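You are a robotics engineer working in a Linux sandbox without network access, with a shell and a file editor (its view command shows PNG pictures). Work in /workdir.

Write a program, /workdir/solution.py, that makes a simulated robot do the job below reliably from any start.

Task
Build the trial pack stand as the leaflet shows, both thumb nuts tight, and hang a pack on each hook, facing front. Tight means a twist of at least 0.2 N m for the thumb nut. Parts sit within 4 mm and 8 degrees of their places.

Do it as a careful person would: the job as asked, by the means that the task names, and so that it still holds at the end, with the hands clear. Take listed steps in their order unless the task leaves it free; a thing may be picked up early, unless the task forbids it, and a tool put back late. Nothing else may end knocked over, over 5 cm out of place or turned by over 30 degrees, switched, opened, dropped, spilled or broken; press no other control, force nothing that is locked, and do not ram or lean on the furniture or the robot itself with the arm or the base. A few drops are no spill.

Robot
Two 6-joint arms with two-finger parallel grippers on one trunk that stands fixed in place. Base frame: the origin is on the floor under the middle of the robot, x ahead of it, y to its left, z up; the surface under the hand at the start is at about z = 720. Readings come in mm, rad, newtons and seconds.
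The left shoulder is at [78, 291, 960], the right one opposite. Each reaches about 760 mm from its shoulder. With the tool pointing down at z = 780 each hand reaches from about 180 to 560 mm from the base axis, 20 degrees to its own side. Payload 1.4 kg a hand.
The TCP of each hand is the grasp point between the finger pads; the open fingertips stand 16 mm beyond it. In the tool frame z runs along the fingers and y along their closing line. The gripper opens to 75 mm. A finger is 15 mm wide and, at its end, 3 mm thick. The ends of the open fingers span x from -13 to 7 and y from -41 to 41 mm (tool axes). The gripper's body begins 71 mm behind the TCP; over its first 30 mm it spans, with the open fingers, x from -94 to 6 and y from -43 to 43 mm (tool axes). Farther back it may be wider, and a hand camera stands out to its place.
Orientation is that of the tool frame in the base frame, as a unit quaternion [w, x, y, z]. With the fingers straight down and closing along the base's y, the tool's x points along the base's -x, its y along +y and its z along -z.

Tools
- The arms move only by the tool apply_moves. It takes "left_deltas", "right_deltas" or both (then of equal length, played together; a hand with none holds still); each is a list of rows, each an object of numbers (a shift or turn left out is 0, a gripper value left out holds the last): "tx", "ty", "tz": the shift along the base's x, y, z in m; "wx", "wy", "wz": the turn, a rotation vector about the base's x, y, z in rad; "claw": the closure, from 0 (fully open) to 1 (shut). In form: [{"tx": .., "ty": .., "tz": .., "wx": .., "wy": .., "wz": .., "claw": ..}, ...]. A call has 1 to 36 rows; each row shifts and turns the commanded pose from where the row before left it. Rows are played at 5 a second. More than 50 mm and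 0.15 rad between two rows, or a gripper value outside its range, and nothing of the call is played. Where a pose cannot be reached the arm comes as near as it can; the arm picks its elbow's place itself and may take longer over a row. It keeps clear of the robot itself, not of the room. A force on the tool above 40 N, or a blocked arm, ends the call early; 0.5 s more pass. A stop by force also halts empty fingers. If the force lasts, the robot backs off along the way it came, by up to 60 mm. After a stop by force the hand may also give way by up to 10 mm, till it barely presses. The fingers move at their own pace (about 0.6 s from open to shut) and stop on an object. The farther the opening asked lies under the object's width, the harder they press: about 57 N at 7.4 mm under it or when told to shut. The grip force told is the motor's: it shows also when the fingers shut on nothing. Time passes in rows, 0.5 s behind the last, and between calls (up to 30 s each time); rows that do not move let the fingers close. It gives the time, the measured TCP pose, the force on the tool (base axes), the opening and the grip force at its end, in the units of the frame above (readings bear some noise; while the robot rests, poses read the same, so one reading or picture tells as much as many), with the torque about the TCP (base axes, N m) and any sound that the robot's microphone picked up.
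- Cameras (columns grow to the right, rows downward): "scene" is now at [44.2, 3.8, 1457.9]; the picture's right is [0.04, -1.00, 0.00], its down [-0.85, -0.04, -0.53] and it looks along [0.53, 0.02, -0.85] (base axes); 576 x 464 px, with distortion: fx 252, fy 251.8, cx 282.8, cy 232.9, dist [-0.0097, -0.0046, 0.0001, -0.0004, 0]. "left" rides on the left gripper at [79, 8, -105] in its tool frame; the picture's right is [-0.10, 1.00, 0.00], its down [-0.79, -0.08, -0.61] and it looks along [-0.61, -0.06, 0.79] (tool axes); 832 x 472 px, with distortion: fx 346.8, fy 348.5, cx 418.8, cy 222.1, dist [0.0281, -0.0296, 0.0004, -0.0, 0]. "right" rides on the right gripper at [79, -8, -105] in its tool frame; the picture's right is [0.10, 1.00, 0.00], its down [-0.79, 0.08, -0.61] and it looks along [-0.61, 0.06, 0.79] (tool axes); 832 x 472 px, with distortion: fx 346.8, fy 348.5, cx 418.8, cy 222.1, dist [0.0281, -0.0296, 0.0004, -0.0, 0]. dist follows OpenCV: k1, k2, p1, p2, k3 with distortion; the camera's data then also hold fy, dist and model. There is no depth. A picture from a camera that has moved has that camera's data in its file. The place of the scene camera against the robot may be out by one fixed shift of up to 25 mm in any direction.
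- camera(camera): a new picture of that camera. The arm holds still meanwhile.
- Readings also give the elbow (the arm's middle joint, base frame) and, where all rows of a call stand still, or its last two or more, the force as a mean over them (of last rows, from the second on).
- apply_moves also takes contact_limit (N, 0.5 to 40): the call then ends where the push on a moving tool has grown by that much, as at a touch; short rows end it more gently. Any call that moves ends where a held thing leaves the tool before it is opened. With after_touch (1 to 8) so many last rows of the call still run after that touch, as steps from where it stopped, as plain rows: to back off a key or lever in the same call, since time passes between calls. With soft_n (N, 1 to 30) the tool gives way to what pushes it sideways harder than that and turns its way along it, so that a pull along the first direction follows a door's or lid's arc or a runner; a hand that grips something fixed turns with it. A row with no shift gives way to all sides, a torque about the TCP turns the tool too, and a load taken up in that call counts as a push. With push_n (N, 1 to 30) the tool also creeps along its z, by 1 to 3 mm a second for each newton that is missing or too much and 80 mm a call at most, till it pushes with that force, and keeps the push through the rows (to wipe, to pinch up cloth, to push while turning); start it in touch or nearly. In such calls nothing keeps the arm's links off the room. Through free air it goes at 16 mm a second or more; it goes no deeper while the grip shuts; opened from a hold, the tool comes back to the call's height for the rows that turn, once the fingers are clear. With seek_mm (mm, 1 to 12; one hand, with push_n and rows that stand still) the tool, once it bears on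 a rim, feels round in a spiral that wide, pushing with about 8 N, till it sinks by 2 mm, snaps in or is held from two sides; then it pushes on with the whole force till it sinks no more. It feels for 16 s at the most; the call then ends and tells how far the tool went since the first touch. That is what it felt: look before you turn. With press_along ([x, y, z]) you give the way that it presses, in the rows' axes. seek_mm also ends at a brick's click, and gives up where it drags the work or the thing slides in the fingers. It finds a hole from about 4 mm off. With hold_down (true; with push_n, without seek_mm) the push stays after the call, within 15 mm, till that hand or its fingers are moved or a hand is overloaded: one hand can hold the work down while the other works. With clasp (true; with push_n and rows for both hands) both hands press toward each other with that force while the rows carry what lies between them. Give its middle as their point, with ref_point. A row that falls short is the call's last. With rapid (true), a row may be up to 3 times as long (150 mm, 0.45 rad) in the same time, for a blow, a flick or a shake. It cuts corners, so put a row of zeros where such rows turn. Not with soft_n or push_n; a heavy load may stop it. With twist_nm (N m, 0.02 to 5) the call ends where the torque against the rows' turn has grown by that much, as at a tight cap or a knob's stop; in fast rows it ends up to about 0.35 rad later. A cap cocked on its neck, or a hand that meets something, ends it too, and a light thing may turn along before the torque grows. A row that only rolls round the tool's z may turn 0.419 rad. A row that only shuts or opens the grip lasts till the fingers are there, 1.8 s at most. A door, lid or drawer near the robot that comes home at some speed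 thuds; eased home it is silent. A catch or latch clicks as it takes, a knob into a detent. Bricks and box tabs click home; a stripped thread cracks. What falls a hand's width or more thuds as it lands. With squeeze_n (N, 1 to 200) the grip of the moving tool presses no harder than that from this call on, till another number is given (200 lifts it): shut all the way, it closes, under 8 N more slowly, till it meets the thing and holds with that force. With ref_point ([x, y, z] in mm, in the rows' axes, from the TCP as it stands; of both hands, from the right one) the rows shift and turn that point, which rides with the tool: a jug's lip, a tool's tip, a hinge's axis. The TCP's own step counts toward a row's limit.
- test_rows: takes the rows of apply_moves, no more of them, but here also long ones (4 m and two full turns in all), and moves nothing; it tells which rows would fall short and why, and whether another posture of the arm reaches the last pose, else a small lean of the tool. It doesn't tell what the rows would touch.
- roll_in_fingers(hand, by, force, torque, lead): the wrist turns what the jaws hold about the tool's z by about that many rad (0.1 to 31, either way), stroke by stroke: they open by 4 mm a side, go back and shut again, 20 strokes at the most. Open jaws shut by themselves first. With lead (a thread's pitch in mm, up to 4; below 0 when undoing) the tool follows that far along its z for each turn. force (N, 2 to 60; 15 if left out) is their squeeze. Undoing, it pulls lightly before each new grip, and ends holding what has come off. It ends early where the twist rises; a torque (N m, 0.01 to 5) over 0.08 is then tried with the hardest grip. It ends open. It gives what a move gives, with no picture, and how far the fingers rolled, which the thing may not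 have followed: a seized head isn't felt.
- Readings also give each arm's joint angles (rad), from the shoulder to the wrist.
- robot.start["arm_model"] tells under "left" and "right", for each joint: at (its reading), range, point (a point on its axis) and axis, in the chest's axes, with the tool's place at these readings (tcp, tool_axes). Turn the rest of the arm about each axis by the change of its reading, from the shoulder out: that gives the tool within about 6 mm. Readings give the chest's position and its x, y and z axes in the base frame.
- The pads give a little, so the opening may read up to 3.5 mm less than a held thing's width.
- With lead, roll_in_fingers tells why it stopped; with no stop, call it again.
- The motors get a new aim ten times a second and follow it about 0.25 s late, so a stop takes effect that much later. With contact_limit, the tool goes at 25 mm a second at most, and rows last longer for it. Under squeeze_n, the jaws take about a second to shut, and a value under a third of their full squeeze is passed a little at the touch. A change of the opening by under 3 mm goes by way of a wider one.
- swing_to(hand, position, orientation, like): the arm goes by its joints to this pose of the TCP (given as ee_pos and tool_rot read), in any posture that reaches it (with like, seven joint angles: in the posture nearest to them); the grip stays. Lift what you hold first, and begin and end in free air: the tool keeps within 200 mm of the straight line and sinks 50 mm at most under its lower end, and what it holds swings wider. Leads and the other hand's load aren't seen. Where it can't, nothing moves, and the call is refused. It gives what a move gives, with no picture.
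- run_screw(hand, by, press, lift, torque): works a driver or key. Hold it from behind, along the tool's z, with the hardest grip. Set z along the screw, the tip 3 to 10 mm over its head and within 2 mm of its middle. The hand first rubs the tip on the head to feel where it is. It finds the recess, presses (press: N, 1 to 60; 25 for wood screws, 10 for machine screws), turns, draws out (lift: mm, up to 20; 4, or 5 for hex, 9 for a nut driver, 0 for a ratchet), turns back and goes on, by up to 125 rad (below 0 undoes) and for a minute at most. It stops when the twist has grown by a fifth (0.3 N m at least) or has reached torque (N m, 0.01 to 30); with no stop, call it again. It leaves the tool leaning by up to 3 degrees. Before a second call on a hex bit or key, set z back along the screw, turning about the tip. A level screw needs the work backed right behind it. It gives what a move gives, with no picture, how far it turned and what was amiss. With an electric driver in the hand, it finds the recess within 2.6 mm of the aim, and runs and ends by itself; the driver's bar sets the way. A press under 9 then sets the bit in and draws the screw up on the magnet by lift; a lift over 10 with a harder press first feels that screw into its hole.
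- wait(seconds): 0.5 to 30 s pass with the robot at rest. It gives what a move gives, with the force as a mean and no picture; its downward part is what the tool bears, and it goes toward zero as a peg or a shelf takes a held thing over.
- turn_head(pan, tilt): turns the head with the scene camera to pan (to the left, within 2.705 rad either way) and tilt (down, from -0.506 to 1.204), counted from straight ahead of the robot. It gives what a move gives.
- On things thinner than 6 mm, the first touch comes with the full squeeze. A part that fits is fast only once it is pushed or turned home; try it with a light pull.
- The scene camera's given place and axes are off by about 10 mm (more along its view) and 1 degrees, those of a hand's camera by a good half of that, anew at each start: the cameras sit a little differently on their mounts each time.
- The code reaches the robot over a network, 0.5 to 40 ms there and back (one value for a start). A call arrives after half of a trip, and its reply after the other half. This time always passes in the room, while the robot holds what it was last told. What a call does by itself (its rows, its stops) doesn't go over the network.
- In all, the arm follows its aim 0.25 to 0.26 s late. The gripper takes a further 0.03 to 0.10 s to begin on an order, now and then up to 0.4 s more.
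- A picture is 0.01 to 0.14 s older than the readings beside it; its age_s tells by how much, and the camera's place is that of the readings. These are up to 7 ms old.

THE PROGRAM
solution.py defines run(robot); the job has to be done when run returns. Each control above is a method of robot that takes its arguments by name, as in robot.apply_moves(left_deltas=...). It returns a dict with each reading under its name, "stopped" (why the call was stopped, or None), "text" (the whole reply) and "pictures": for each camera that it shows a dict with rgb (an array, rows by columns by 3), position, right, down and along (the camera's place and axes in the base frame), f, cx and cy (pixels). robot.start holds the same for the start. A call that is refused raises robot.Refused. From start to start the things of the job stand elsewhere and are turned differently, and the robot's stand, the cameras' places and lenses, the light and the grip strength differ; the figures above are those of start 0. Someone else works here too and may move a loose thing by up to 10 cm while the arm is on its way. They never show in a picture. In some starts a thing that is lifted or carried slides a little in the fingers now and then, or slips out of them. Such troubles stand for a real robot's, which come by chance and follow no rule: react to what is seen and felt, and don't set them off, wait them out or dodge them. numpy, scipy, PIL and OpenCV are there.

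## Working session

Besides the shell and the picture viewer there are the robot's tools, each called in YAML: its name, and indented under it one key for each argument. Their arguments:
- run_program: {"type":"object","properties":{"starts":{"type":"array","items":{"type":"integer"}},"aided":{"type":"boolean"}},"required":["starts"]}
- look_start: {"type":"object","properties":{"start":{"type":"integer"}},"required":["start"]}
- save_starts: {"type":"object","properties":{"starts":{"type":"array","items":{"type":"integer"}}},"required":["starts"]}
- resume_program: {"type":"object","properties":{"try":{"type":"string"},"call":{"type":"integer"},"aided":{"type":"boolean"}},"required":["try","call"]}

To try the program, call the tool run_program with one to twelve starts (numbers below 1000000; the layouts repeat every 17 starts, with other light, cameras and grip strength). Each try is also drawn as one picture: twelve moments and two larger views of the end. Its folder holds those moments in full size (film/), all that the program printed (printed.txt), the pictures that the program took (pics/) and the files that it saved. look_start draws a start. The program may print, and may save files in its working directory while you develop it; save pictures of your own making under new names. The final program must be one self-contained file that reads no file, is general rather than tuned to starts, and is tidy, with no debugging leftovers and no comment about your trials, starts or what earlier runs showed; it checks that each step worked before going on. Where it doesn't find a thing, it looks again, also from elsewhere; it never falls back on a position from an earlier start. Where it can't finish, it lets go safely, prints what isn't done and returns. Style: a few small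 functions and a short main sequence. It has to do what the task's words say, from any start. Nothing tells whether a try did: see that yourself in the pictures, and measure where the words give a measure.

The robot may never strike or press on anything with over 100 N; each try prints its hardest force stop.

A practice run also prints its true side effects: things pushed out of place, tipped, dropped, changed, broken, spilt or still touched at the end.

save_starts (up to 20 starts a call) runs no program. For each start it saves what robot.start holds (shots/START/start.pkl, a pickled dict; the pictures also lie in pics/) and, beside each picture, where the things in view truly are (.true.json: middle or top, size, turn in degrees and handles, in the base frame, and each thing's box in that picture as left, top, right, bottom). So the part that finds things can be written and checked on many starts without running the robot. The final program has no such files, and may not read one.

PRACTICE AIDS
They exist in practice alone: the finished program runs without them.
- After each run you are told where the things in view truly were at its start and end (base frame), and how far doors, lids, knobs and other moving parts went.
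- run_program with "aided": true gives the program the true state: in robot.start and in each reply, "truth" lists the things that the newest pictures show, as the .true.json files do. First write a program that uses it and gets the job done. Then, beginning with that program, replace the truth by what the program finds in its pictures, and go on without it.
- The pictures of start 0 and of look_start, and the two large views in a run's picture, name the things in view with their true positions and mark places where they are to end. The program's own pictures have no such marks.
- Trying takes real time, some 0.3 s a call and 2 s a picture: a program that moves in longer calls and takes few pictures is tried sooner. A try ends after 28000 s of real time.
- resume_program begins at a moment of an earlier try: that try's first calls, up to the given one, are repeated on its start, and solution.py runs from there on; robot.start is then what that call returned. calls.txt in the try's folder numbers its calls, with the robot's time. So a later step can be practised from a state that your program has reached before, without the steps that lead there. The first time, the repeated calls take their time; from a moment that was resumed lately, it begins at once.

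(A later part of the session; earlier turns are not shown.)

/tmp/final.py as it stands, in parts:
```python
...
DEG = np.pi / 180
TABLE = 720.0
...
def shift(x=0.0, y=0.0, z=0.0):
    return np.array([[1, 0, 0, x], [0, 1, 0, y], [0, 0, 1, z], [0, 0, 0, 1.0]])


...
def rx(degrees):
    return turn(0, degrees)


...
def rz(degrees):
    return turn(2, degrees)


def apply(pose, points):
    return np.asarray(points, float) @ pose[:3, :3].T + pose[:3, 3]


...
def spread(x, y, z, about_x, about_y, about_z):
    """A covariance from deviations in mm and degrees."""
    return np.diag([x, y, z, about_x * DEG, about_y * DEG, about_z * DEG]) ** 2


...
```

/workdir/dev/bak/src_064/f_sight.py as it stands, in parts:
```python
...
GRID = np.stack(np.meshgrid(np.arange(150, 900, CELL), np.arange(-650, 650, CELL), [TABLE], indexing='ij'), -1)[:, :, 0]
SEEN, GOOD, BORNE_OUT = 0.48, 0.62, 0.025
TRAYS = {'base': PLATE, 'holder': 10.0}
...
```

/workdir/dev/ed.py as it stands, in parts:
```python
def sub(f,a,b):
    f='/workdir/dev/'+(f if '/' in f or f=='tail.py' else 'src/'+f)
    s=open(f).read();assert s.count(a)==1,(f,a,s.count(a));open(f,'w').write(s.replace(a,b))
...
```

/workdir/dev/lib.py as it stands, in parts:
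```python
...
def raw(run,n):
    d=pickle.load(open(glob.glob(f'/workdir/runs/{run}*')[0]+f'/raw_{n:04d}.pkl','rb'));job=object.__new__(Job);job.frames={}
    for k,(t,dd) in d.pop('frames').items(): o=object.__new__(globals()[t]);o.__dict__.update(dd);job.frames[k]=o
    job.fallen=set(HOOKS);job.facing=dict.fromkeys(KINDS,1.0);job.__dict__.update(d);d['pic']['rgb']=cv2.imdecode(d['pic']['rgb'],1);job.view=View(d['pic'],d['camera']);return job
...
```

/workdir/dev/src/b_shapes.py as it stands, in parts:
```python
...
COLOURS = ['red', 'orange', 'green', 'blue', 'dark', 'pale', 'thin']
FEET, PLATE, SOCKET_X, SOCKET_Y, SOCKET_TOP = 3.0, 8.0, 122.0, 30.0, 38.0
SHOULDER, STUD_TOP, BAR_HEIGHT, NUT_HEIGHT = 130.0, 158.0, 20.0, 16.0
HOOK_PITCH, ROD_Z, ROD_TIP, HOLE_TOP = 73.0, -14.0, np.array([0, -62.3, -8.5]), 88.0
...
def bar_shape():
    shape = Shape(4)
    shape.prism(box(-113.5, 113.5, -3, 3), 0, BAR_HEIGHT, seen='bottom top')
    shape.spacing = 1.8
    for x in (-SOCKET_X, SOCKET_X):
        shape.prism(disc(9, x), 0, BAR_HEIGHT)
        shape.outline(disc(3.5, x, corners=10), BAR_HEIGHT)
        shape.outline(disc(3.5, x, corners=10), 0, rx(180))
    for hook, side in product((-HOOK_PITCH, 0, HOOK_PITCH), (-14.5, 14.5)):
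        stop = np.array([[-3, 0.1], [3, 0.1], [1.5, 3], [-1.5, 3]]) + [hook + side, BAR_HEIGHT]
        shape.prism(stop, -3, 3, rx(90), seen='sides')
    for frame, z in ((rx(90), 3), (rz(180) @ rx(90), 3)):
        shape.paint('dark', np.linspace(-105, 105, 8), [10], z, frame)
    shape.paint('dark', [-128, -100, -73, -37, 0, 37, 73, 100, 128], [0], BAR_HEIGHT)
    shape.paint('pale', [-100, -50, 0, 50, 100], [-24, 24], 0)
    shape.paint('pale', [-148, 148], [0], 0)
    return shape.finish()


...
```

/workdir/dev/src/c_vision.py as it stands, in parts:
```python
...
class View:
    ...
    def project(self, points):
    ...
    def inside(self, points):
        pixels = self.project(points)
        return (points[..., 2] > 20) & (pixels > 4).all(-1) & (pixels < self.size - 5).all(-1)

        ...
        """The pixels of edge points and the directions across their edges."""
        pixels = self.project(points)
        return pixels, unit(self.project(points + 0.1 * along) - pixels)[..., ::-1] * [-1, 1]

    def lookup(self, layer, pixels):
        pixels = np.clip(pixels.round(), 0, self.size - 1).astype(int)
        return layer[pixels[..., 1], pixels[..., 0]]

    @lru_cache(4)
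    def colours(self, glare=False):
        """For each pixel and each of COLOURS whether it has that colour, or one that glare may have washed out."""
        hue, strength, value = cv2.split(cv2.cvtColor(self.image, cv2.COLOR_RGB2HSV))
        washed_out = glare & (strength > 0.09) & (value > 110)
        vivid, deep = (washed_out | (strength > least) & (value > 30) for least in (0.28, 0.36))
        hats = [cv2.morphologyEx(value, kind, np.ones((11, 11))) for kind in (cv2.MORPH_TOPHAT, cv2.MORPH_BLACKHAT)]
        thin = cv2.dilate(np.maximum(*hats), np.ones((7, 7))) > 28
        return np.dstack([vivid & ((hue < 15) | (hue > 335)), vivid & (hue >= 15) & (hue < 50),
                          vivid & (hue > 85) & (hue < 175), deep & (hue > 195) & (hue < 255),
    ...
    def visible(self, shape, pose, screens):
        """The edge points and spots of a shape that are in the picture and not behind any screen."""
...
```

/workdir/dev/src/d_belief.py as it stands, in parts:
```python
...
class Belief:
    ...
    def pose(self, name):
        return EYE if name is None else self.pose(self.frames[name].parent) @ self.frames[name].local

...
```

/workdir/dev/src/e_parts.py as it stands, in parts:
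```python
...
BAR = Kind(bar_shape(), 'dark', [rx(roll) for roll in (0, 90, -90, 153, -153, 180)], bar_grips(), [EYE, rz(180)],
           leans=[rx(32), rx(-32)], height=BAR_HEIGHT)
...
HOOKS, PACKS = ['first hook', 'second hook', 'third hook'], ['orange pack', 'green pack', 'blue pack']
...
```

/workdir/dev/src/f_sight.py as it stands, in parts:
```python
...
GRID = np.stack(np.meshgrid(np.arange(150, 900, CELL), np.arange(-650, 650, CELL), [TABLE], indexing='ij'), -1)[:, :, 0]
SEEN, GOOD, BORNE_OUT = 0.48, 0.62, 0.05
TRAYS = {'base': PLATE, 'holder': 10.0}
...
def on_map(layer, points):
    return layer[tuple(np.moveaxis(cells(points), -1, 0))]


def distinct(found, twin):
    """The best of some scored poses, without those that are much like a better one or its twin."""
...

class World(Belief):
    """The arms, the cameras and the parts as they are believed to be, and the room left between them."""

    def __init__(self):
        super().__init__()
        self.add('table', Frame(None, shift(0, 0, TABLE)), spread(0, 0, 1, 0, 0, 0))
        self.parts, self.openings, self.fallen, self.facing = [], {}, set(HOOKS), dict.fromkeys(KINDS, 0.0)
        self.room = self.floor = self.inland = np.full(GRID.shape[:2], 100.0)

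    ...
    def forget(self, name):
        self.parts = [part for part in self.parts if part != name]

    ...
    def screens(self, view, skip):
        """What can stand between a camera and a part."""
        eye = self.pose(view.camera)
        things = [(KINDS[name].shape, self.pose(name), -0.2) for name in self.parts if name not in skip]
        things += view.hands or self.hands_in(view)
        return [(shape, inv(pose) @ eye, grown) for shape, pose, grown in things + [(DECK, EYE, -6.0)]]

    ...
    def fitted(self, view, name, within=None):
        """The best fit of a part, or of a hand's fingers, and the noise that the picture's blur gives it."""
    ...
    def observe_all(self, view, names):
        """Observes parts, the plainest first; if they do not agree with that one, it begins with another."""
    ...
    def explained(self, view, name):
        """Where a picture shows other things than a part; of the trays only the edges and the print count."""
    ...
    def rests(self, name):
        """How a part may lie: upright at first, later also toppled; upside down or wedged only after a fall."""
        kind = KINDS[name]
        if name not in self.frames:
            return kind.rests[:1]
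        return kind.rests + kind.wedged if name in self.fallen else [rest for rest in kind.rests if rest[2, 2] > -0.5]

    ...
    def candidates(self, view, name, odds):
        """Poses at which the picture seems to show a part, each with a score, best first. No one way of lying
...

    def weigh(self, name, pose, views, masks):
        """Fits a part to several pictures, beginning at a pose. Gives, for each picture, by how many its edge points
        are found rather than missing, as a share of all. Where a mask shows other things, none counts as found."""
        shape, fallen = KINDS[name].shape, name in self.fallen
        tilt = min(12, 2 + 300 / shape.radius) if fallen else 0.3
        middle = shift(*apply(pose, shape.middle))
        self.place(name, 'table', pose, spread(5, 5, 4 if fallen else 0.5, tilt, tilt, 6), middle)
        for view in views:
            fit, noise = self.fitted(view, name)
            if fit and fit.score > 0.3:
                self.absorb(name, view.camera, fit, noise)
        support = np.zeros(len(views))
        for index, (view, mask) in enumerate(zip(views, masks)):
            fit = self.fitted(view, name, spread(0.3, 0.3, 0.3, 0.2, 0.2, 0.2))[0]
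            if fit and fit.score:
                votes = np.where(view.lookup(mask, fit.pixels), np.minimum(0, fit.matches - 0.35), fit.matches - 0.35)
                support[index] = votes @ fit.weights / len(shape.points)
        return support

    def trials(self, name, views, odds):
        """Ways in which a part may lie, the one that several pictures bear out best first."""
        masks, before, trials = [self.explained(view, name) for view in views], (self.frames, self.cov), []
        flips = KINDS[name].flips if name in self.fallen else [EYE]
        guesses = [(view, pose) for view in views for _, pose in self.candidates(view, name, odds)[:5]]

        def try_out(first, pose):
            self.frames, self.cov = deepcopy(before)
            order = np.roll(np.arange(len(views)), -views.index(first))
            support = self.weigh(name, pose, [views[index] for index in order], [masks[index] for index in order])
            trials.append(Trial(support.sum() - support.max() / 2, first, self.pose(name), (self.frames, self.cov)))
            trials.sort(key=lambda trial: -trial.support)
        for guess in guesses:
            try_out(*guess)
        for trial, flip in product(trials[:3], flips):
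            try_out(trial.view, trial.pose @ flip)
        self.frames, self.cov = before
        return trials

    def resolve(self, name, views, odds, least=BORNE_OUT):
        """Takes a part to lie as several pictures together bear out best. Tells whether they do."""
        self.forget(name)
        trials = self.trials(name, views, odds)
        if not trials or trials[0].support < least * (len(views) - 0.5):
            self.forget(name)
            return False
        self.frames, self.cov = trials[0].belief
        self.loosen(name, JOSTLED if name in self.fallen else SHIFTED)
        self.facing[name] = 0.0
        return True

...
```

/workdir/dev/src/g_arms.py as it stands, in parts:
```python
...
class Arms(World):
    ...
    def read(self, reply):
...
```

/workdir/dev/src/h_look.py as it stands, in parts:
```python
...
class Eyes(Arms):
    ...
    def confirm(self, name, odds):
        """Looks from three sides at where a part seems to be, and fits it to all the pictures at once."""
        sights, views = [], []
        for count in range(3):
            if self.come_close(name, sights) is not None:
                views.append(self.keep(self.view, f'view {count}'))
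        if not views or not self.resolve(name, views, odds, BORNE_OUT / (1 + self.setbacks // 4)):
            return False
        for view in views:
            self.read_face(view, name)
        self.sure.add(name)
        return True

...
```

```bash
cd /workdir/dev; grep -n "contrast" src/*.py; cat > t18.py <<'E'
from lib import *
import glob,sys
cases={'066_start109':(505,562),'066_start110':(359,399),'066_start120':(358,420)}
ims=[]
for r,(a,b) in cases.items():
    for f in sorted(glob.glob(f'/workdir/runs/{r}/raw_*.pkl')):
        n=int(f[-8:-4])
        if not a<n<=b: continue
        job=raw(r,n);t=[t for t in job.truth if t['name']=='crossbar']
        if not t: continue
        t=t[0];view=job.view;job.fallen=job.fallen|{'bar'};job.forget('bar')
        job.observe_all(view,[k for k in job.names if k!='bar'])
        tb=[x for x in job.truth if x['name']=='stand base']
        best=None
        for roll in ((0,) if t['tilt']<45 else (90,-90)):
            R=rz(t['yaw'])@rx(roll);pose=shift(*np.array(t['centre'])-apply(R,BAR.shape.middle))@R
            keep=deepcopy((job.frames,job.cov));mask=job.explained(view,'bar')
            s=job.weigh('bar',pose,[view],[mask])[0]
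            fit=job.fitted(view,'bar',spread(.3,.3,.3,.2,.2,.2))[0]
            if fit is not None and (best is None or s>best[0]): best=(s,fit,view.lookup(mask,fit.pixels),apply(job.pose('bar'),BAR.shape.middle)-t['centre'])
            job.frames,job.cov=keep;job.forget('bar')
        if not best: continue
        s,fit,m,e=best
        print(r[-3:],n,'sup %.3f score %.2f n %d masked %.2f unmasked-votes %.3f'%(s,fit.score,len(m),m.mean(),(fit.matches-.35)@fit.weights/len(BAR.shape.points)),e.round(1))
        if len(m)>150 and sum(x[0]==r for x in ims)<2:
            im=np.clip(view.image/255,0,1)**.6*255;im=cv2.resize(im.astype(np.uint8),None,fx=2,fy=2)
            for p,v,k in zip(fit.pixels,fit.matches,m): cv2.circle(im,(p*2).round().astype(int),1,(0,0,255) if k else (0,255,0) if v>.35 else (255,255,0),-1)
            c=(fit.pixels.mean(0)*2).astype(int);x0=np.clip(c[0]-400,0,1664-800);y0=np.clip(c[1]-180,0,944-360)
            ims.append((r,im[y0:y0+360,x0:x0+800,::-1]))
ims=[i for _,i in ims]+[np.zeros((360,800,3),np.uint8)]*6
cv2.imwrite('/tmp/a.png',np.vstack([np.hstack(ims[i:i+2]) for i in (0,2,4)]))
E
time python3 t18.py
```

```text
src/b_shapes.py:23:    def __init__(self, spacing, contrast=8):
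src/b_shapes.py:24:        self.spacing, self.contrast = spacing, contrast
src/b_shapes.py:179:    shape = Shape(2, contrast=5)
src/c_vision.py:64:    def nearest_edges(self, pixels, normals, reach, contrast):
src/c_vision.py:75:        strength = peaks * middle ** 2 / (middle ** 2 + light * contrast ** 2)
src/c_vision.py:117:        wanted, strength = self.view.nearest_edges(pixels, normals, reach, self.shape.contrast)
109 508 sup 0.042 score 0.58 n 275 masked 0.07 unmasked-votes 0.046 [-0.8 -0.2  0.4]
109 514 sup 0.030 score 0.65 n 196 masked 0.07 unmasked-votes 0.034 [-0.7 -0.5  0.3]
109 517 sup 0.064 score 0.62 n 270 masked 0.03 unmasked-votes 0.068 [-1.   0.5  0.9]
109 520 sup 0.016 score 0.77 n 51 masked 0.00 unmasked-votes 0.016 [-1.5 -0.  -0.8]
109 525 sup 0.016 score 0.49 n 227 masked 0.18 unmasked-votes 0.022 [-0.2 -0.8 -0.5]
109 530 sup 0.033 score 0.61 n 130 masked 0.05 unmasked-votes 0.033 [-3.2  1.5 -0.3]
109 533 sup 0.072 score 0.61 n 287 masked 0.03 unmasked-votes 0.077 [-0.1 -0.7 -0.7]
109 536 sup 0.076 score 0.62 n 305 masked 0.04 unmasked-votes 0.078 [-0.4 -0.7 -0.1]
109 539 sup 0.031 score 0.58 n 204 masked 0.02 unmasked-votes 0.034 [-0.1 -0.4 -0.8]
109 544 sup 0.055 score 0.70 n 320 masked 0.31 unmasked-votes 0.094 [ 0.1 -1.2 -0.4]
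109 549 sup 0.030 score 0.69 n 166 masked 0.25 unmasked-votes 0.054 [-0.2 -0.1 -0.2]
109 552 sup 0.069 score 0.64 n 234 masked 0.01 unmasked-votes 0.070 [-0.5 -1.  -0.7]
109 557 sup 0.075 score 0.69 n 215 masked 0.03 unmasked-votes 0.076 [-3.3  0.4 -3. ]
109 562 sup 0.032 score 0.56 n 221 masked 0.09 unmasked-votes 0.037 [-0.5 -0.5 -0.2]
110 362 sup 0.098 score 0.77 n 384 masked 0.26 unmasked-votes 0.143 [-1.3 -0.9  0.9]
110 368 sup 0.007 score 0.61 n 223 masked 0.64 unmasked-votes 0.057 [-1.6 -0.8  1. ]
110 371 sup 0.071 score 0.66 n 393 masked 0.32 unmasked-votes 0.109 [-1.7 -1.   1.7]
110 374 sup 0.055 score 0.71 n 207 masked 0.12 unmasked-votes 0.065 [-0.2 -1.5 -0.5]
110 377 sup 0.063 score 0.71 n 344 masked 0.27 unmasked-votes 0.109 [-1.8 -0.5  1.3]
110 380 sup 0.008 score 0.64 n 168 masked 0.67 unmasked-votes 0.051 [-1.7 -2.4  0.9]
110 383 sup 0.036 score 0.69 n 275 masked 0.35 unmasked-votes 0.079 [-1.4 -0.7  0.7]
110 388 sup 0.025 score 0.72 n 282 masked 0.56 unmasked-votes 0.077 [-0.8  1.1 -0. ]
110 393 sup 0.007 score 0.62 n 205 masked 0.60 unmasked-votes 0.054 [-1.6 -1.1 -0.1]
110 399 sup 0.044 score 0.65 n 325 masked 0.41 unmasked-votes 0.085 [-1.  -1.7 -1.3]
120 361 sup 0.025 score 0.79 n 252 masked 0.73 unmasked-votes 0.100 [-1.8 -0.8  2.7]
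120 364 sup 0.015 score 0.77 n 240 masked 0.68 unmasked-votes 0.073 [-2.1 -3.1  0.1]
120 372 sup 0.028 score 0.77 n 220 masked 0.68 unmasked-votes 0.083 [-2.2 -2.  -0.6]
120 378 sup 0.024 score 0.72 n 389 masked 0.69 unmasked-votes 0.083 [-1.4 -2.5  0.1]
120 381 sup 0.029 score 0.76 n 173 masked 0.50 unmasked-votes 0.069 [-2.  -2.8  0.4]
120 389 sup 0.004 score 0.67 n 133 masked 0.61 unmasked-votes 0.034 [-1.3  0.1  0.1]
120 392 sup 0.051 score 0.69 n 313 masked 0.35 unmasked-votes 0.095 [-0.9 -2.2 -0.7]
120 395 sup 0.006 score 0.51 n 331 masked 0.58 unmasked-votes 0.044 [-1.3 -1.7 -0.9]
120 398 sup 0.010 score 0.58 n 322 masked 0.60 unmasked-votes 0.054 [-1.  -0.9 -1.4]
120 403 sup 0.021 score 0.81 n 215 masked 0.62 unmasked-votes 0.082 [-1.4 -0.9  1.4]
120 406 sup 0.022 score 0.63 n 319 masked 0.59 unmasked-votes 0.079 [-1.1 -3.4 -1.1]
120 409 sup 0.027 score 0.73 n 175 masked 0.45 unmasked-votes 0.059 [-0.7 -2.   0.4]
120 412 sup 0.008 score 0.75 n 221 masked 0.88 unmasked-votes 0.058 [-1.5 -3.2  0.5]
120 415 sup 0.008 score 0.77 n 192 masked 0.74 unmasked-votes 0.066 [-1.5 -1.1  0.8]
120 420 sup 0.052 score 0.69 n 316 masked 0.31 unmasked-votes 0.094 [-0.8 -2.3 -0.8]
real	0m36.833s
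user	0m52.375s
sys	0m0.176s
```

View /tmp/a.png

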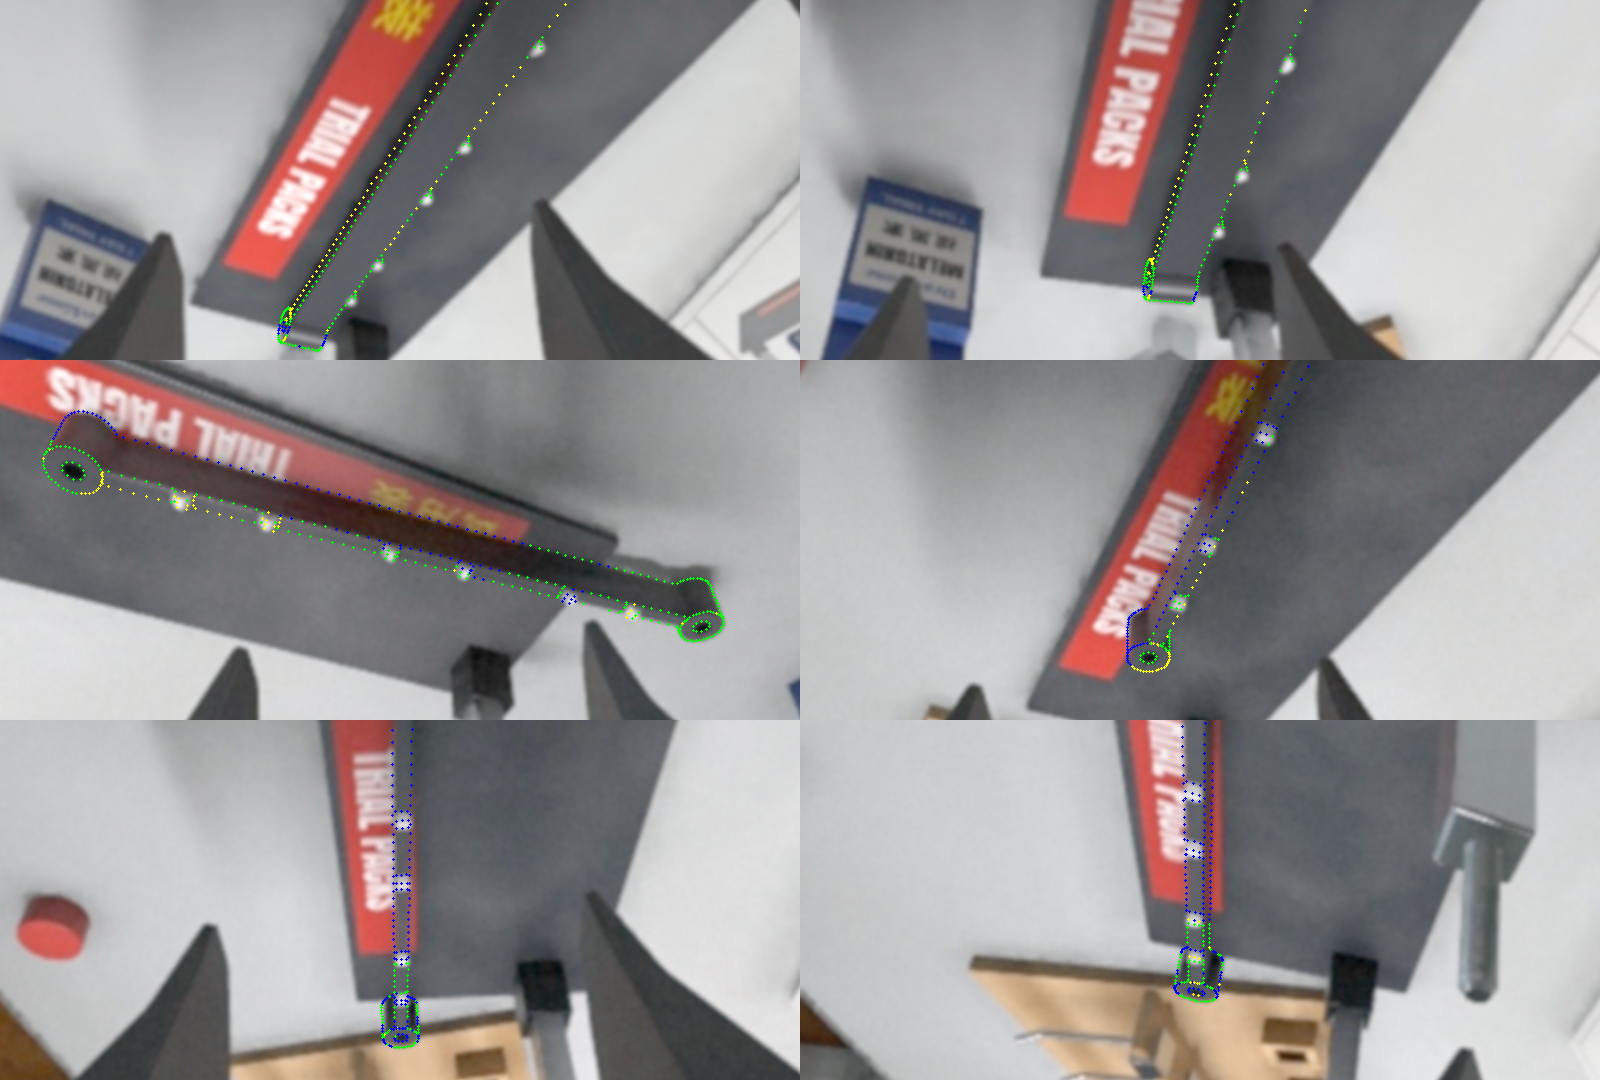

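```bash
cd /workdir/dev; cat ed.py; grep -n "HOOK_PITCH =\|BAR_HEIGHT\b.*=\|^PLATE\|COLOURS =" src/*.py; sed -n 20,75p src/b_shapes.py; sed -n 1,62p src/a_*.py | grep -n "^def "
cat > /tmp/e.py <<'E'
from ed import sub
sub('c_vision', '''    def nearest_edges(self''', '''    def specks(self):
        """The lines of sight to small white spots on a dark ground."""
        white = self.image.min(2)
        ground = cv2.morphologyEx(white, cv2.MORPH_OPEN, np.ones((13, 13)))
        rise = cv2.GaussianBlur(white - ground, (0, 0), 1.2)
        peaks = np.argwhere((rise == cv2.dilate(rise, np.ones((7, 7)))) & (rise > 22) & (ground < 110))
        return np.c_[(peaks[:, ::-1] - self.centre) / self.focal, np.ones(len(peaks))]

    def nearest_edges(self''')
E
PYTHONPATH=. python3 /tmp/e.py
```

```text
def sub(f,a,b):
    f='/workdir/dev/'+(f if '/' in f or f=='tail.py' else 'src/'+f)
    s=open(f).read();assert s.count(a)==1,(f,a,s.count(a));open(f,'w').write(s.replace(a,b))
def cut(f,a,b,new):
    f='/workdir/dev/src/'+f;s=open(f).read();assert s.count(a)==1,(f,a,s.count(a));i=s.index(a);j=s.index(b,i) if b else len(s);open(f,'w').write(s[:i]+new+s[j:])
src/b_shapes.py:105:COLOURS = ['red', 'orange', 'green', 'blue', 'dark', 'pale', 'thin']
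src/b_shapes.py:107:SHOULDER, STUD_TOP, BAR_HEIGHT, NUT_HEIGHT = 130.0, 158.0, 20.0, 16.0
src/b_shapes.py:148:    shape.prism(box(-113.5, 113.5, -3, 3), 0, BAR_HEIGHT, seen='bottom top')
class Shape:
    """Convex solids, the edges that a camera sees on them and spots of known colour."""

    def __init__(self, spacing, contrast=8):
        self.spacing, self.contrast = spacing, contrast
        self.solids, self.hulls, self.rims, self.lines, self.marks = [], [], [], [], []

    def edge(self, start, end, face, other_face, seen=True, smooth=False):
        length = norm(end - start)
        count = max(1, int(length / self.spacing + 0.6))
        self.rims += list(np.linspace(start, end, 2 + int(length / max(7, self.spacing))))
        for t in (np.arange(count) + 0.5) / count if seen else ():
            point = start + t * (end - start)
            self.lines.append(np.r_[point, (end - start) / length, face, other_face, smooth, length / count])

    def outline(self, outline, z, frame=EYE):
        points = level(outline, z + 0.01, frame)
        for start, end in zip(points, np.roll(points, -1, 0)):
            self.edge(start, end, frame[:3, 2], frame[:3, 2])

    def prism(self, outline, z0, z1, frame=EYE, top=None, seen='bottom top sides'):
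        low, high = level(outline, z0, frame), level(outline if top is None else top, z1, frame)
        self.solids.append(np.unique(ConvexHull(np.r_[low, high]).equations.round(5), axis=0))
        self.hulls.append(np.linspace(low, high, 5).reshape(-1, 3))
        faces, up = unit(np.cross(np.roll(low, -1, 0) - low, high - low)), frame[:3, 2]
        for i in range(len(low)):
            self.edge(low[i - 1], low[i], faces[i - 1], -up, 'bottom' in seen)
            self.edge(high[i - 1], high[i], faces[i - 1], up, 'top' in seen)
            self.edge(low[i], high[i], faces[i - 1], faces[i], 'sides' in seen, faces[i - 1] @ faces[i] > 0.8)

    def paint(self, colour, xs, ys, z, frame=EYE):
        for point in level(list(product(xs, ys)), z + 0.01, frame):
            self.marks.append(np.r_[point, frame[:3, 2], COLOURS.index(colour)])

    def finish(self):
        lines, marks = np.reshape(self.lines, (-1, 14)), np.reshape(self.marks, (-1, 7))
        self.points, self.along, self.faces = lines[:, :3], lines[:, 3:6], lines[:, 6:12].reshape(-1, 2, 3)
        self.smooth, self.lengths = lines[:, 12] > 0, lines[:, 13]
        self.spots, self.spot_faces, self.colours = marks[:, :3], marks[:, 3:6], marks[:, 6].astype(int)
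        self.planes = np.vstack(self.solids)
        self.firsts = np.cumsum([0] + [len(solid) for solid in self.solids[:-1]])
        rims = np.array(self.rims)
        self.dots = rims[np.unique((rims / 2.5).round(), axis=0, return_index=True)[1]]
        self.corners = rims[ConvexHull(rims).vertices]
        self.low, self.high = rims.min(0), rims.max(0)
        self.middle = (self.low + self.high) / 2
        self.radius = norm(rims - self.middle, axis=1).max()
        return self

    def centroid(self):
        return np.average([hull.mean(0) for hull in self.hulls], 0, [ConvexHull(hull).volume for hull in self.hulls])

    def distance(self, points, limit, radii=0):
        """How near the nearest point or ball comes, up to a limit."""
        near = np.maximum(self.low - points, points - self.high).max(1) < limit + radii
        if not near.any():
45:def shift(x=0.0, y=0.0, z=0.0):
49:def turn(axis, degrees):
58:def rx(degrees):
62:def ry(degrees):Traceback (most recent call last):
  File "/tmp/e.py", line 2, in <module>
    sub('c_vision', '''    def nearest_edges(self''', '''    def specks(self):
    ~~~^^^^^^^^^^^^^^^^^^^^^^^^^^^^^^^^^^^^^^^^^^^^^^^^^^^^^^^^^^^^^^^^^^^^^^^
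            """The lines of sight to small white spots on a dark ground."""
            ^^^^^^^^^^^^^^^^^^^^^^^^^^^^^^^^^^^^^^^^^^^^^^^^^^^^^^^^^^^^^^^
    ...<5 lines>...
    
    
        def nearest_edges(self''')
        ^^^^^^^^^^^^^^^^^^^^^^^^^^
  File "/workdir/dev/ed.py", line 3, in sub
    s=open(f).read();assert s.count(a)==1,(f,a,s.count(a));open(f,'w').write(s.replace(a,b))
      ~~~~^^^
FileNotFoundError: [Errno 2] No such file or directory: '/workdir/dev/src/c_vision'
```

```bash
cd /workdir/dev; sed -n 105,110p src/b_shapes.py; sed -n 26,54p src/e_parts.py
sed -i "s/'c_vision'/'c_vision.py'/" /tmp/e.py
cat >> /tmp/e.py <<'E'
sub('f_sight.py','''    def weigh(self, name''','''    def by_stops(self, view, odds):
        """Poses of the bar that the row of its white stops gives away, even on the dark base; the best first."""
        eye, found = self.pose(view.camera), []
        rays = view.specks() @ eye[:3, :3].T
        rays = rays[rays[:, 2] < -0.2]
        for rest, ground in product(BAR.rests[:3], (TABLE, TABLE + PLATE)):
            stops = apply(rest, STOPS)
            points = eye[:3, 3] + rays * (ground + stops[0, 2] - eye[2, 3]) / rays[:, 2:]
            points = points[on_map(odds, points) > 0]
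            pairs = points[np.argwhere(abs(norm(points - points[:, None], axis=2) - HOOK_PITCH) < 3)]
            for (first, second), middle in product(pairs, (stops[:-2] + stops[2:]) / 2):
                yaw = np.arctan2(*(second - first)[1::-1]) / DEG
                pose = shift(*(first + second) / 2) @ rz(yaw) @ shift(*-middle) @ rest
                misses = norm(apply(pose, STOPS)[:, None] - points, axis=2)
                strays = (abs(apply(inv(pose), points) - STOPS.mean(0)) < (90, 5, 5)).all(1) & (misses.min(0) > 5)
                found.append((np.exp(-(misses.min(1) / 4) ** 2).sum() - strays.sum() / 2, pose))
        return distinct([entry for entry in found if entry[0] > 3.2], rz(180))

    def weigh(self, name''')
sub('f_sight.py','''        guesses = [(view, pose) for view in views for _, pose in self.candidates(view, name, odds)[:5]]
''','''        guesses = [(view, pose) for view in views for _, pose in self.candidates(view, name, odds)[:5]]
        guesses += [(view, pose) for view in views if name == 'bar' for _, pose in self.by_stops(view, odds)[:4]]
''')
sub('b_shapes.py','''    for hook, side in product((-HOOK_PITCH, 0, HOOK_PITCH), (-14.5, 14.5)):
        stop = np.array([[-3, 0.1], [3, 0.1], [1.5, 3], [-1.5, 3]]) + [hook + side, BAR_HEIGHT]
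''','''    for x in STOPS[:, 0]:
        stop = np.array([[-3, 0.1], [3, 0.1], [1.5, 3], [-1.5, 3]]) + [x, BAR_HEIGHT]
''')
sub('b_shapes.py','''SHOULDER, STUD_TOP, BAR_HEIGHT, NUT_HEIGHT = 130.0, 158.0, 20.0, 16.0
''','''SHOULDER, STUD_TOP, BAR_HEIGHT, NUT_HEIGHT = 130.0, 158.0, 20.0, 16.0
STOPS = np.array([(hook * HOOK_PITCH + side, 0, BAR_HEIGHT + 1.5) for hook in (-1, 0, 1) for side in (-14.5, 14.5)])
''')
E
PYTHONPATH=. python3 /tmp/e.py
cat > t19.py <<'E'
from lib import *
import glob,sys,time
cases={'066_start109':(505,562),'066_start110':(359,399),'066_start120':(358,420),'066_start114':(462,500)}
for r,(a,b) in cases.items():
    for f in sorted(glob.glob(f'/workdir/runs/{r}/raw_*.pkl')):
        n=int(f[-8:-4])
        if not a<n<=b: continue
        job=raw(r,n);t=[t for t in job.truth if t['name']=='crossbar']
        if not t: continue
        t=t[0];view=job.view;job.fallen=job.fallen|{'bar'};job.forget('bar')
        t0=time.time();F=job.by_stops(view,np.ones(GRID.shape[:2])*(GRID[...,0]<720)*(GRID[...,0]>170))
        print(r[-3:],n,len(view.specks()),'%.1fs'%(time.time()-t0),*['| %.1f d%.0f t%.0f'%(s,norm(apply(p,BAR.shape.middle)-t['centre']),np.degrees(np.arccos(p[2,2]))) for s,p in F[:5]])
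E
time python3 t19.py
```

```text
COLOURS = ['red', 'orange', 'green', 'blue', 'dark', 'pale', 'thin']
FEET, PLATE, SOCKET_X, SOCKET_Y, SOCKET_TOP = 3.0, 8.0, 122.0, 30.0, 38.0
SHOULDER, STUD_TOP, BAR_HEIGHT, NUT_HEIGHT = 130.0, 158.0, 20.0, 16.0
HOOK_PITCH, ROD_Z, ROD_TIP, HOLE_TOP = 73.0, -14.0, np.array([0, -62.3, -8.5]), 88.0


             lambda middle, ring: 1.4 * middle.mean() / ring.min())


class Kind:
    """A kind of part: its model, the colour it is looked for by, how it can lie (upright first) and be gripped.
    twins: turns that leave it the same. leans: how it may lean when let go and still settle as it should.
    wedged: how it can stick on an edge. height: that of a body which looks much the same upside down."""

    def __init__(self, shape, colour, rests, grips=(), twins=(EYE,), leans=(), wedged=(), height=None, face=None,
                 squeeze=200):
        self.shape, self.colour, self.grips, self.twins, self.squeeze = shape, colour, list(grips), twins, squeeze
        self.face = face
        self.rests, self.wedged = ([self.grounded(pose) for pose in poses] for poses in (rests, wedged))
        self.leans, self.flips = [EYE, *leans], [EYE, shift(0, 0, height) @ rx(180)] if height else [EYE]

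    def grounded(self, pose):
        """A turned pose with the part's middle over the origin and its lowest corner at height zero."""
        return shift(*-apply(pose, self.shape.middle)[:2], -apply(pose, self.shape.corners)[:, 2].min()) @ pose

    def leaning(self, place, lean):
        return shift(*apply(place, self.shape.middle)[:2], TABLE) @ self.grounded(place @ lean)


def post_grips():
    for yaw, pitch, back in product((0, 90, 180, 270), range(-60, 61, 10), (0, 13)):
        yield Grip((0, 0, 106), rz(yaw), 14, pitch, back, abs(pitch - 10) / 30)
    for yaw, pitch, side, height in product((0, 90, 180, 270), (50, 70, 90, 110, 130), (-1, 1), (20, 50, 80, 110)):
        yield Grip((0, 0, height), rz(yaw), 14, pitch * side, 14, 2, False, 14)
Traceback (most recent call last):
  File "/workdir/dev/t19.py", line 1, in <module>
    from lib import *
  File "/workdir/dev/lib.py", line 3, in <module>
    for _f in sorted(_g.glob(_d+'/src/*.py')): exec(compile(open(_f).read(),_f,'exec'))
                                               ~~~~^^^^^^^^^^^^^^^^^^^^^^^^^^^^^^^^^^^^
  File "/workdir/dev/src/b_shapes.py", line 108, in <module>
    STOPS = np.array([(hook * HOOK_PITCH + side, 0, BAR_HEIGHT + 1.5) for hook in (-1, 0, 1) for side in (-14.5, 14.5)])
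                              ^^^^^^^^^^
NameError: name 'HOOK_PITCH' is not defined

real	0m0.352s
user	0m0.514s
sys	0m0.028s
```

```bash
cd /workdir/dev; python3 - <<'E'
f='src/b_shapes.py';L=open(f).read().split('\n');L[107],L[108]=L[108],L[107];open(f,'w').write('\n'.join(L))
E
sed -n 106,110p src/b_shapes.py; time python3 t19.py
```

```text
FEET, PLATE, SOCKET_X, SOCKET_Y, SOCKET_TOP = 3.0, 8.0, 122.0, 30.0, 38.0
SHOULDER, STUD_TOP, BAR_HEIGHT, NUT_HEIGHT = 130.0, 158.0, 20.0, 16.0
HOOK_PITCH, ROD_Z, ROD_TIP, HOLE_TOP = 73.0, -14.0, np.array([0, -62.3, -8.5]), 88.0
STOPS = np.array([(hook * HOOK_PITCH + side, 0, BAR_HEIGHT + 1.5) for hook in (-1, 0, 1) for side in (-14.5, 14.5)])

109 508 182 0.4s | 5.7 d11 t0 | 4.5 d2 t90 | 4.5 d22 t90 | 4.0 d73 t0 | 3.6 d77 t90
109 514 214 0.2s | 4.2 d74 t0 | 3.9 d11 t0 | 3.8 d76 t90 | 3.8 d78 t90 | 3.5 d21 t90
109 517 150 0.2s | 5.8 d11 t0 | 4.9 d23 t90 | 4.9 d3 t90 | 3.9 d76 t0 | 3.9 d72 t0
109 520 80 0.2s | 5.7 d4 t0 | 4.8 d19 t90 | 4.8 d3 t90 | 3.9 d70 t0 | 3.8 d73 t0
109 525 179 0.2s
109 530 151 0.2s
109 533 174 0.3s | 4.9 d9 t0 | 4.4 d22 t90 | 4.4 d3 t90 | 4.0 d73 t0 | 3.7 d72 t90
109 536 190 0.3s | 5.7 d10 t0 | 4.6 d21 t90 | 4.6 d4 t90 | 4.2 d70 t0 | 3.9 d73 t0
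109 539 179 0.2s | 5.8 d10 t0 | 4.6 d20 t90 | 4.6 d1 t90 | 3.8 d246 t0 | 3.5 d71 t0
109 544 203 0.2s | 4.5 d23 t90 | 4.5 d5 t90 | 4.2 d24 t0 | 3.6 d61 t0 | 3.4 d68 t90
109 549 162 0.2s | 3.4 d79 t90 | 3.4 d76 t90 | 3.4 d73 t0 | 3.3 d188 t90 | 3.3 d206 t90
109 552 68 0.1s | 3.9 d36 t90 | 3.9 d21 t90 | 3.8 d59 t90 | 3.8 d66 t90
109 557 187 0.3s | 5.5 d23 t90 | 5.5 d11 t90 | 3.9 d6 t90 | 3.9 d19 t90 | 3.8 d79 t90
109 562 190 0.2s | 4.8 d10 t0 | 4.0 d22 t90 | 4.0 d3 t90 | 4.0 d73 t0 | 3.8 d307 t0
110 362 180 0.2s | 4.5 d2 t0 | 3.7 d75 t0
110 368 212 0.2s | 3.9 d75 t0 | 3.9 d2 t0
110 371 141 0.1s | 5.3 d2 t0 | 3.8 d74 t0 | 3.8 d74 t0
110 374 150 0.1s | 3.3 d1 t0 | 3.3 d73 t0
110 377 180 0.2s | 4.8 d1 t0 | 3.8 d74 t0 | 3.4 d305 t0 | 3.2 d72 t0
110 380 224 0.2s | 3.3 d284 t90 | 3.3 d302 t90
110 383 146 0.3s | 3.6 d71 t0 | 3.3 d286 t0
110 388 142 0.2s | 5.1 d2 t0 | 3.9 d75 t0 | 3.4 d72 t0
110 393 165 0.2s | 3.9 d4 t0 | 3.4 d76 t0
110 396 113 0.1s
110 399 173 0.2s | 5.6 d2 t0 | 3.5 d277 t90 | 3.5 d278 t90 | 3.4 d72 t0 | 3.3 d74 t0
120 361 182 0.3s | 4.9 d5 t0 | 3.8 d68 t0 | 3.7 d80 t0
120 364 245 0.3s | 3.6 d5 t0 | 3.3 d77 t0
120 367 151 0.1s
120 372 112 0.1s
120 378 206 0.3s | 5.1 d3 t0 | 4.7 d71 t0 | 3.8 d76 t0
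120 381 263 0.5s
120 384 125 0.1s
120 389 160 0.2s
120 392 120 0.1s | 4.9 d2 t0 | 3.7 d75 t0
120 395 122 0.1s | 5.5 d5 t0 | 4.6 d253 t90 | 4.6 d250 t90 | 4.1 d234 t90 | 4.1 d237 t90
120 398 140 0.2s | 5.9 d6 t0 | 4.4 d80 t0 | 4.1 d67 t0 | 3.4 d85 t0
120 403 172 0.2s | 4.6 d5 t0 | 3.6 d71 t0 | 3.6 d78 t0
120 406 184 0.4s | 5.3 d4 t0 | 3.9 d77 t0 | 3.7 d70 t0
120 409 106 0.1s | 3.6 d62 t0 | 3.4 d56 t90 | 3.4 d58 t90 | 3.3 d74 t0
120 412 152 0.2s | 4.7 d71 t0 | 4.2 d2 t0
120 415 107 0.1s | 5.6 d4 t0 | 3.8 d22 t0 | 3.8 d73 t0 | 3.8 d74 t0 | 3.3 d94 t0
120 420 124 0.1s | 5.2 d2 t0 | 3.9 d72 t0 | 3.7 d76 t0
114 467 140 0.2s
114 470 165 0.2s | 4.6 d66 t90 | 4.6 d64 t90 | 3.7 d70 t0 | 3.6 d27 t90 | 3.6 d24 t90
114 473 187 0.1s
114 479 213 0.1s
114 486 179 0.4s | 3.4 d98 t90 | 3.4 d115 t90 | 3.2 d111 t0
114 489 112 0.1s
114 494 147 0.3s | 3.4 d108 t90 | 3.4 d104 t90
114 499 217 0.5s | 3.6 d95 t90 | 3.6 d88 t90 | 3.4 d268 t90 | 3.4 d254 t90
real	0m11.538s
user	0m11.587s
sys	0m0.140s
```

```bash
cd /workdir/dev; cat > t20.py <<'E'
from lib import *
import glob,sys,time
cases=eval(sys.argv[1])
def darkness(job,view,pose):
    sh=BAR.shape;rel=inv(job.pose(view.camera))@pose
    spots=view.visible(sh,rel,job.screens(view,['bar']))[1];spots=spots[sh.colours[spots]==COLOURS.index('dark')]
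    v=view.lookup(view.image,view.project(apply(rel,sh.spots[spots]))).min(1)
    return (len(v),np.median(v) if len(v) else -1)
for r,(a,b) in cases.items():
    for f in sorted(glob.glob(f'/workdir/runs/{r}/raw_*.pkl')):
        n=int(f[-8:-4])
        if not a<n<=b: continue
        job=raw(r,n);t=[t for t in job.truth if t['name']=='crossbar']
        if not t: continue
        t=t[0];view=job.view;job.fallen=job.fallen|{'bar'};job.forget('bar')
        job.observe_all(view,[k for k in job.names if k!='bar'])
        t0=time.time();T=job.trials('bar',[view],np.ones(GRID.shape[:2])*(GRID[...,0]<720)*(GRID[...,0]>170))
        out=[];seen=[]
        for x in T:
            m=apply(x.pose,BAR.shape.middle)
            if any(norm(m-s)<4 for s in seen): continue
            seen.append(m);out.append('| %.3f d%.0f t%.0f k%d:%.0f'%(x.support,norm(m-t['centre']),np.degrees(np.arccos(x.pose[2,2])),*darkness(job,view,x.pose)))
        print(r[-3:],n,'%.0fs'%(time.time()-t0),*out[:3],flush=True)
E
export OMP_NUM_THREADS=1 OPENBLAS_NUM_THREADS=1
(timeout 150 python3 t20.py "{'066_start109':(505,540),'066_start110':(359,390)}" > /tmp/o1 2>&1 &  timeout 150 python3 t20.py "{'066_start120':(358,412),'066_start104':(394,410),'066_start111':(386,400)}" > /tmp/o2 2>&1; wait); cat /tmp/o1 /tmp/o2
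```

```text
109 508 14s | 0.021 d1 t91 k8:46 | 0.006 d7 t89 k16:27 | 0.004 d7 t91 k8:48
109 514 11s | 0.011 d18 t88 k9:19 | 0.010 d21 t88 k5:34 | 0.003 d74 t90 k7:44
109 517 12s | 0.032 d1 t90 k7:53 | 0.011 d14 t89 k15:47 | 0.010 d21 t154 k0:-1
109 520 4s | 0.007 d1 t89 k1:80 | 0.006 d4 t91 k3:20 | 0.000 d22 t90 k0:-1
109 525 10s | 0.040 d225 t147 k3:62 | 0.038 d253 t147 k2:76 | 0.016 d219 t175 k6:165
109 530 12s | 0.017 d274 t150 k1:165 | 0.012 d169 t152 k0:-1 | 0.011 d278 t178 k7:205
109 533 12s | 0.036 d1 t90 k6:52 | 0.006 d13 t159 k7:8 | 0.005 d21 t159 k8:7
109 536 14s | 0.038 d1 t89 k7:49 | 0.021 d21 t173 k8:37 | 0.015 d20 t153 k0:-1
109 539 12s | 0.017 d2 t92 k8:41 | 0.016 d233 t151 k6:193 | 0.012 d208 t151 k6:191
110 362 18s | 0.049 d2 t2 k17:43 | -0.001 d6 t89 k7:11 | -0.010 d74 t1 k17:44
110 368 13s | 0.003 d2 t1 k10:34 | -0.002 d236 t149 k0:-1 | -0.006 d74 t179 k7:43
110 371 13s | 0.035 d3 t1 k17:36 | -0.011 d194 t153 k0:-1 | -0.013 d220 t153 k0:-1
120 361 12s | 0.029 d184 t148 k0:-1 | 0.029 d186 t148 k0:-1 | 0.026 d189 t148 k0:-1
120 364 10s | 0.028 d187 t150 k0:-1 | 0.025 d189 t151 k0:-1 | 0.021 d195 t151 k0:-1
120 367 7s | 0.020 d212 t95 k7:172 | 0.016 d196 t27 k17:167 | 0.016 d198 t150 k8:179
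120 372 12s | 0.029 d273 t176 k4:213 | 0.021 d281 t178 k4:225 | 0.017 d276 t26 k9:235
120 378 10s | 0.022 d197 t154 k0:-1 | 0.020 d223 t155 k2:93 | 0.019 d191 t152 k0:-1
120 381 12s | 0.018 d212 t149 k0:-1 | 0.016 d194 t32 k9:169 | 0.016 d204 t148 k0:-1
120 384 9s | 0.016 d189 t150 k8:191 | 0.016 d216 t151 k8:117 | 0.009 d186 t152 k8:162
120 389 8s | 0.011 d226 t149 k0:-1 | 0.009 d185 t150 k0:-1 | 0.004 d239 t178 k4:33
120 392 13s | 0.025 d3 t1 k17:41 | -0.004 d74 t178 k7:31 | -0.009 d126 t180 k0:-1
120 395 8s | 0.007 d4 t179 k0:-1 | 0.000 d254 t90 k0:-1 | -0.002 d251 t90 k3:120
120 398 11s | 0.005 d3 t0 k9:56 | -0.002 d70 t4 k7:62 | -0.007 d97 t177 k0:-1
120 403 8s | 0.011 d3 t1 k12:50 | -0.004 d263 t178 k0:-1 | -0.005 d112 t153 k0:-1
120 406 14s | 0.012 d4 t3 k16:43 | 0.010 d190 t153 k4:202 | -0.001 d284 t27 k3:198
120 409 7s | -0.004 d164 t178 k0:-1 | -0.006 d374 t153 k0:-1 | -0.008 d144 t153 k0:-1
```

```bash
cd /workdir/dev; cat > /tmp/e.py <<'E'
from ed import sub
sub('c_vision.py','''    def specks(self):''','''    @lru_cache(4)
    def specks(self):''')
sub('f_sight.py','''                support[index] = votes @ fit.weights / len(shape.points)
''','''                support[index] = votes @ fit.weights / len(shape.points)
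                if fallen and name == 'bar':
                    support[index] += shades_vote(view, fit.pose)
''')
sub('f_sight.py','''class World(Belief):''','''def shades_vote(view, pose):
    """How far a picture bears out a dark body and white stops for the bar at a pose in the camera's frame."""
    body, stops = apply(pose, np.linspace((-120, 0, 10), (120, 0, 10), 25)), apply(pose, STOPS)
    dark = view.lookup(view.image, view.project(body[view.inside(body)])).max(1) < 130
    misses = norm(stops[:, None] - stops[:, 2, None, None] * view.specks(), axis=2).min(1, initial=np.inf)
    return 0.012 * np.exp(-(misses / 3) ** 2).sum() - 0.1 * max(0, 0.7 - dark.sum() / max(1, len(dark)))


class World(Belief):''')
sub('f_sight.py','''SEEN, GOOD, BORNE_OUT = 0.48, 0.62, 0.05''','''SEEN, GOOD, BORNE_OUT = 0.48, 0.62, 0.025''')
sub('f_sight.py','''    def resolve(self, name, views, odds, least=BORNE_OUT):
        """Takes a part to lie as several pictures together bear out best. Tells whether they do."""''','''    def resolve(self, name, views, odds, least=BORNE_OUT):
        """Takes a part to lie as several pictures together bear out best. Tells whether they do so well enough."""''')
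sub('f_sight.py','''trials[0].support < least * (len(views) - 0.5):''','''trials[0].support < least:''')
sub('h_look.py','''        if not views or not self.resolve(name, views, odds, BORNE_OUT / (1 + self.setbacks // 4)):''','''        wary = name in self.fallen & {'bar', *HOOKS} and self.setbacks < 4
        if not views or not self.resolve(name, views, odds, BORNE_OUT * (1 + 1.3 * len(views) * wary)):''')
E
PYTHONPATH=. python3 /tmp/e.py
export OMP_NUM_THREADS=1 OPENBLAS_NUM_THREADS=1
(timeout 170 python3 t20.py "{'066_start109':(505,530),'066_start110':(359,375),'066_start104':(394,404),'066_start111':(386,395),'066_start106':(473,480)}" > /tmp/o1 2>&1 &  timeout 170 python3 t20.py "{'066_start120':(358,403),'066_start118':(355,362),'066_start105':(379,386)}" > /tmp/o2 2>&1; wait); cat /tmp/o1 /tmp/o2; grep -h "RESOLVE bar 3 True" /workdir/runs/06[56]*/log.txt | awk '{print $5}' | sort -n | tr '\n' ' '
```

```text
109 508 13s | 0.043 d1 t91 k8:46 | 0.015 d11 t1 k16:42 | 0.006 d7 t89 k16:27
109 514 10s | 0.023 d75 t90 k7:45 | 0.011 d18 t87 k9:19 | 0.010 d11 t0 k10:38
109 517 12s | 0.056 d2 t90 k7:53 | 0.011 d14 t89 k15:47 | 0.011 d22 t153 k0:-1
109 520 4s | 0.027 d2 t0 k1:80 | 0.006 d4 t91 k3:20 | 0.000 d22 t90 k0:-1
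109 525 8s | 0.020 d217 t171 k7:159 | 0.011 d225 t147 k3:62 | 0.003 d253 t147 k2:76
109 530 10s | -0.011 d202 t178 k0:-1 | -0.018 d274 t150 k1:165 | -0.022 d195 t179 k0:-1
110 362 12s | 0.076 d2 t2 k17:43 | 0.004 d73 t2 k17:46 | 0.001 d9 t91 k8:12
110 368 11s | 0.027 d2 t1 k10:34 | 0.014 d75 t1 k15:42 | 0.003 d25 t179 k1:66
110 371 12s | 0.063 d3 t1 k17:36 | 0.005 d75 t4 k17:48 | 0.003 d72 t1 k17:46
110 374 10s | 0.048 d2 t1 k10:37 | 0.024 d72 t2 k14:48 | 0.005 d230 t178 k6:21
104 397 11s | 0.050 d3 t93 k7:60 | 0.030 d15 t96 k7:61 | 0.017 d9 t6 k15:71
104 400 9s | 0.055 d3 t93 k7:53 | 0.016 d3 t3 k15:53 | 0.008 d7 t31 k15:64
104 403 6s | 0.049 d29 t89 k7:45 | 0.047 d4 t88 k8:46 | 0.043 d9 t94 k7:45
111 389 8s | 0.091 d1 t2 k14:37 | 0.030 d4 t21 k15:26 | 0.015 d17 t159 k7:19
111 392 9s | 0.082 d7 t2 k7:50 | 0.081 d2 t2 k7:51 | 0.045 d4 t178 k0:-1
111 395 7s | 0.117 d2 t2 k16:36 | 0.041 d7 t94 k7:22 | 0.009 d13 t86 k14:68
106 476 9s | 0.012 d17 t88 k6:35 | 0.003 d48 t153 k7:35 | 0.002 d51 t27 k16:179
120 361 10s | 0.045 d3 t1 k7:50 | 0.015 d4 t179 k0:-1 | 0.015 d72 t4 k5:50
120 364 9s | 0.029 d5 t1 k6:50 | 0.010 d78 t1 k9:51 | 0.008 d9 t179 k0:-1
120 367 6s | 0.014 d214 t95 k7:177 | -0.001 d133 t180 k0:-1 | -0.005 d121 t0 k1:11
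120 372 12s | -0.007 d273 t177 k4:213 | -0.010 d279 t177 k5:230 | -0.013 d274 t3 k13:222
120 378 9s | 0.042 d4 t1 k9:49 | 0.001 d192 t156 k5:95 | -0.003 d163 t177 k0:-1
120 381 9s | -0.002 d224 t2 k8:138 | -0.015 d196 t149 k0:-1 | -0.016 d210 t31 k8:160
120 384 8s | 0.017 d214 t151 k8:119 | 0.014 d207 t151 k8:113 | -0.019 d189 t150 k8:191
120 389 8s | 0.009 d227 t25 k6:34 | 0.007 d232 t156 k0:-1 | 0.001 d233 t177 k0:-1
120 392 10s | 0.059 d3 t1 k17:41 | 0.016 d77 t1 k14:46 | -0.007 d66 t153 k0:-1
120 395 7s | 0.038 d3 t1 k9:50 | 0.009 d251 t91 k3:113 | 0.001 d235 t89 k4:103
120 398 9s | 0.038 d3 t1 k9:55 | 0.004 d7 t179 k0:-1 | 0.001 d74 t174 k0:-1
120 403 10s | 0.033 d3 t1 k12:50 | 0.002 d68 t3 k10:60 | -0.004 d262 t178 k0:-1
118 358 12s | 0.008 d222 t2 k7:150 | 0.007 d202 t2 k10:124 | 0.007 d5 t177 k1:28
105 382 11s | 0.069 d3 t91 k8:54 | 0.016 d46 t153 k8:55 | 0.013 d7 t177 k8:53
0.063 0.077 0.077 0.083 0.084 0.097 0.109 0.113 0.120 0.125 0.195 0.214 0.229 0.232 0.237 0.237 0.240 0.241 0.244 0.246 0.251 0.253 0.260 0.263 0.269 0.270 0.283 0.286 0.294 0.323 0.330 0.346 
```

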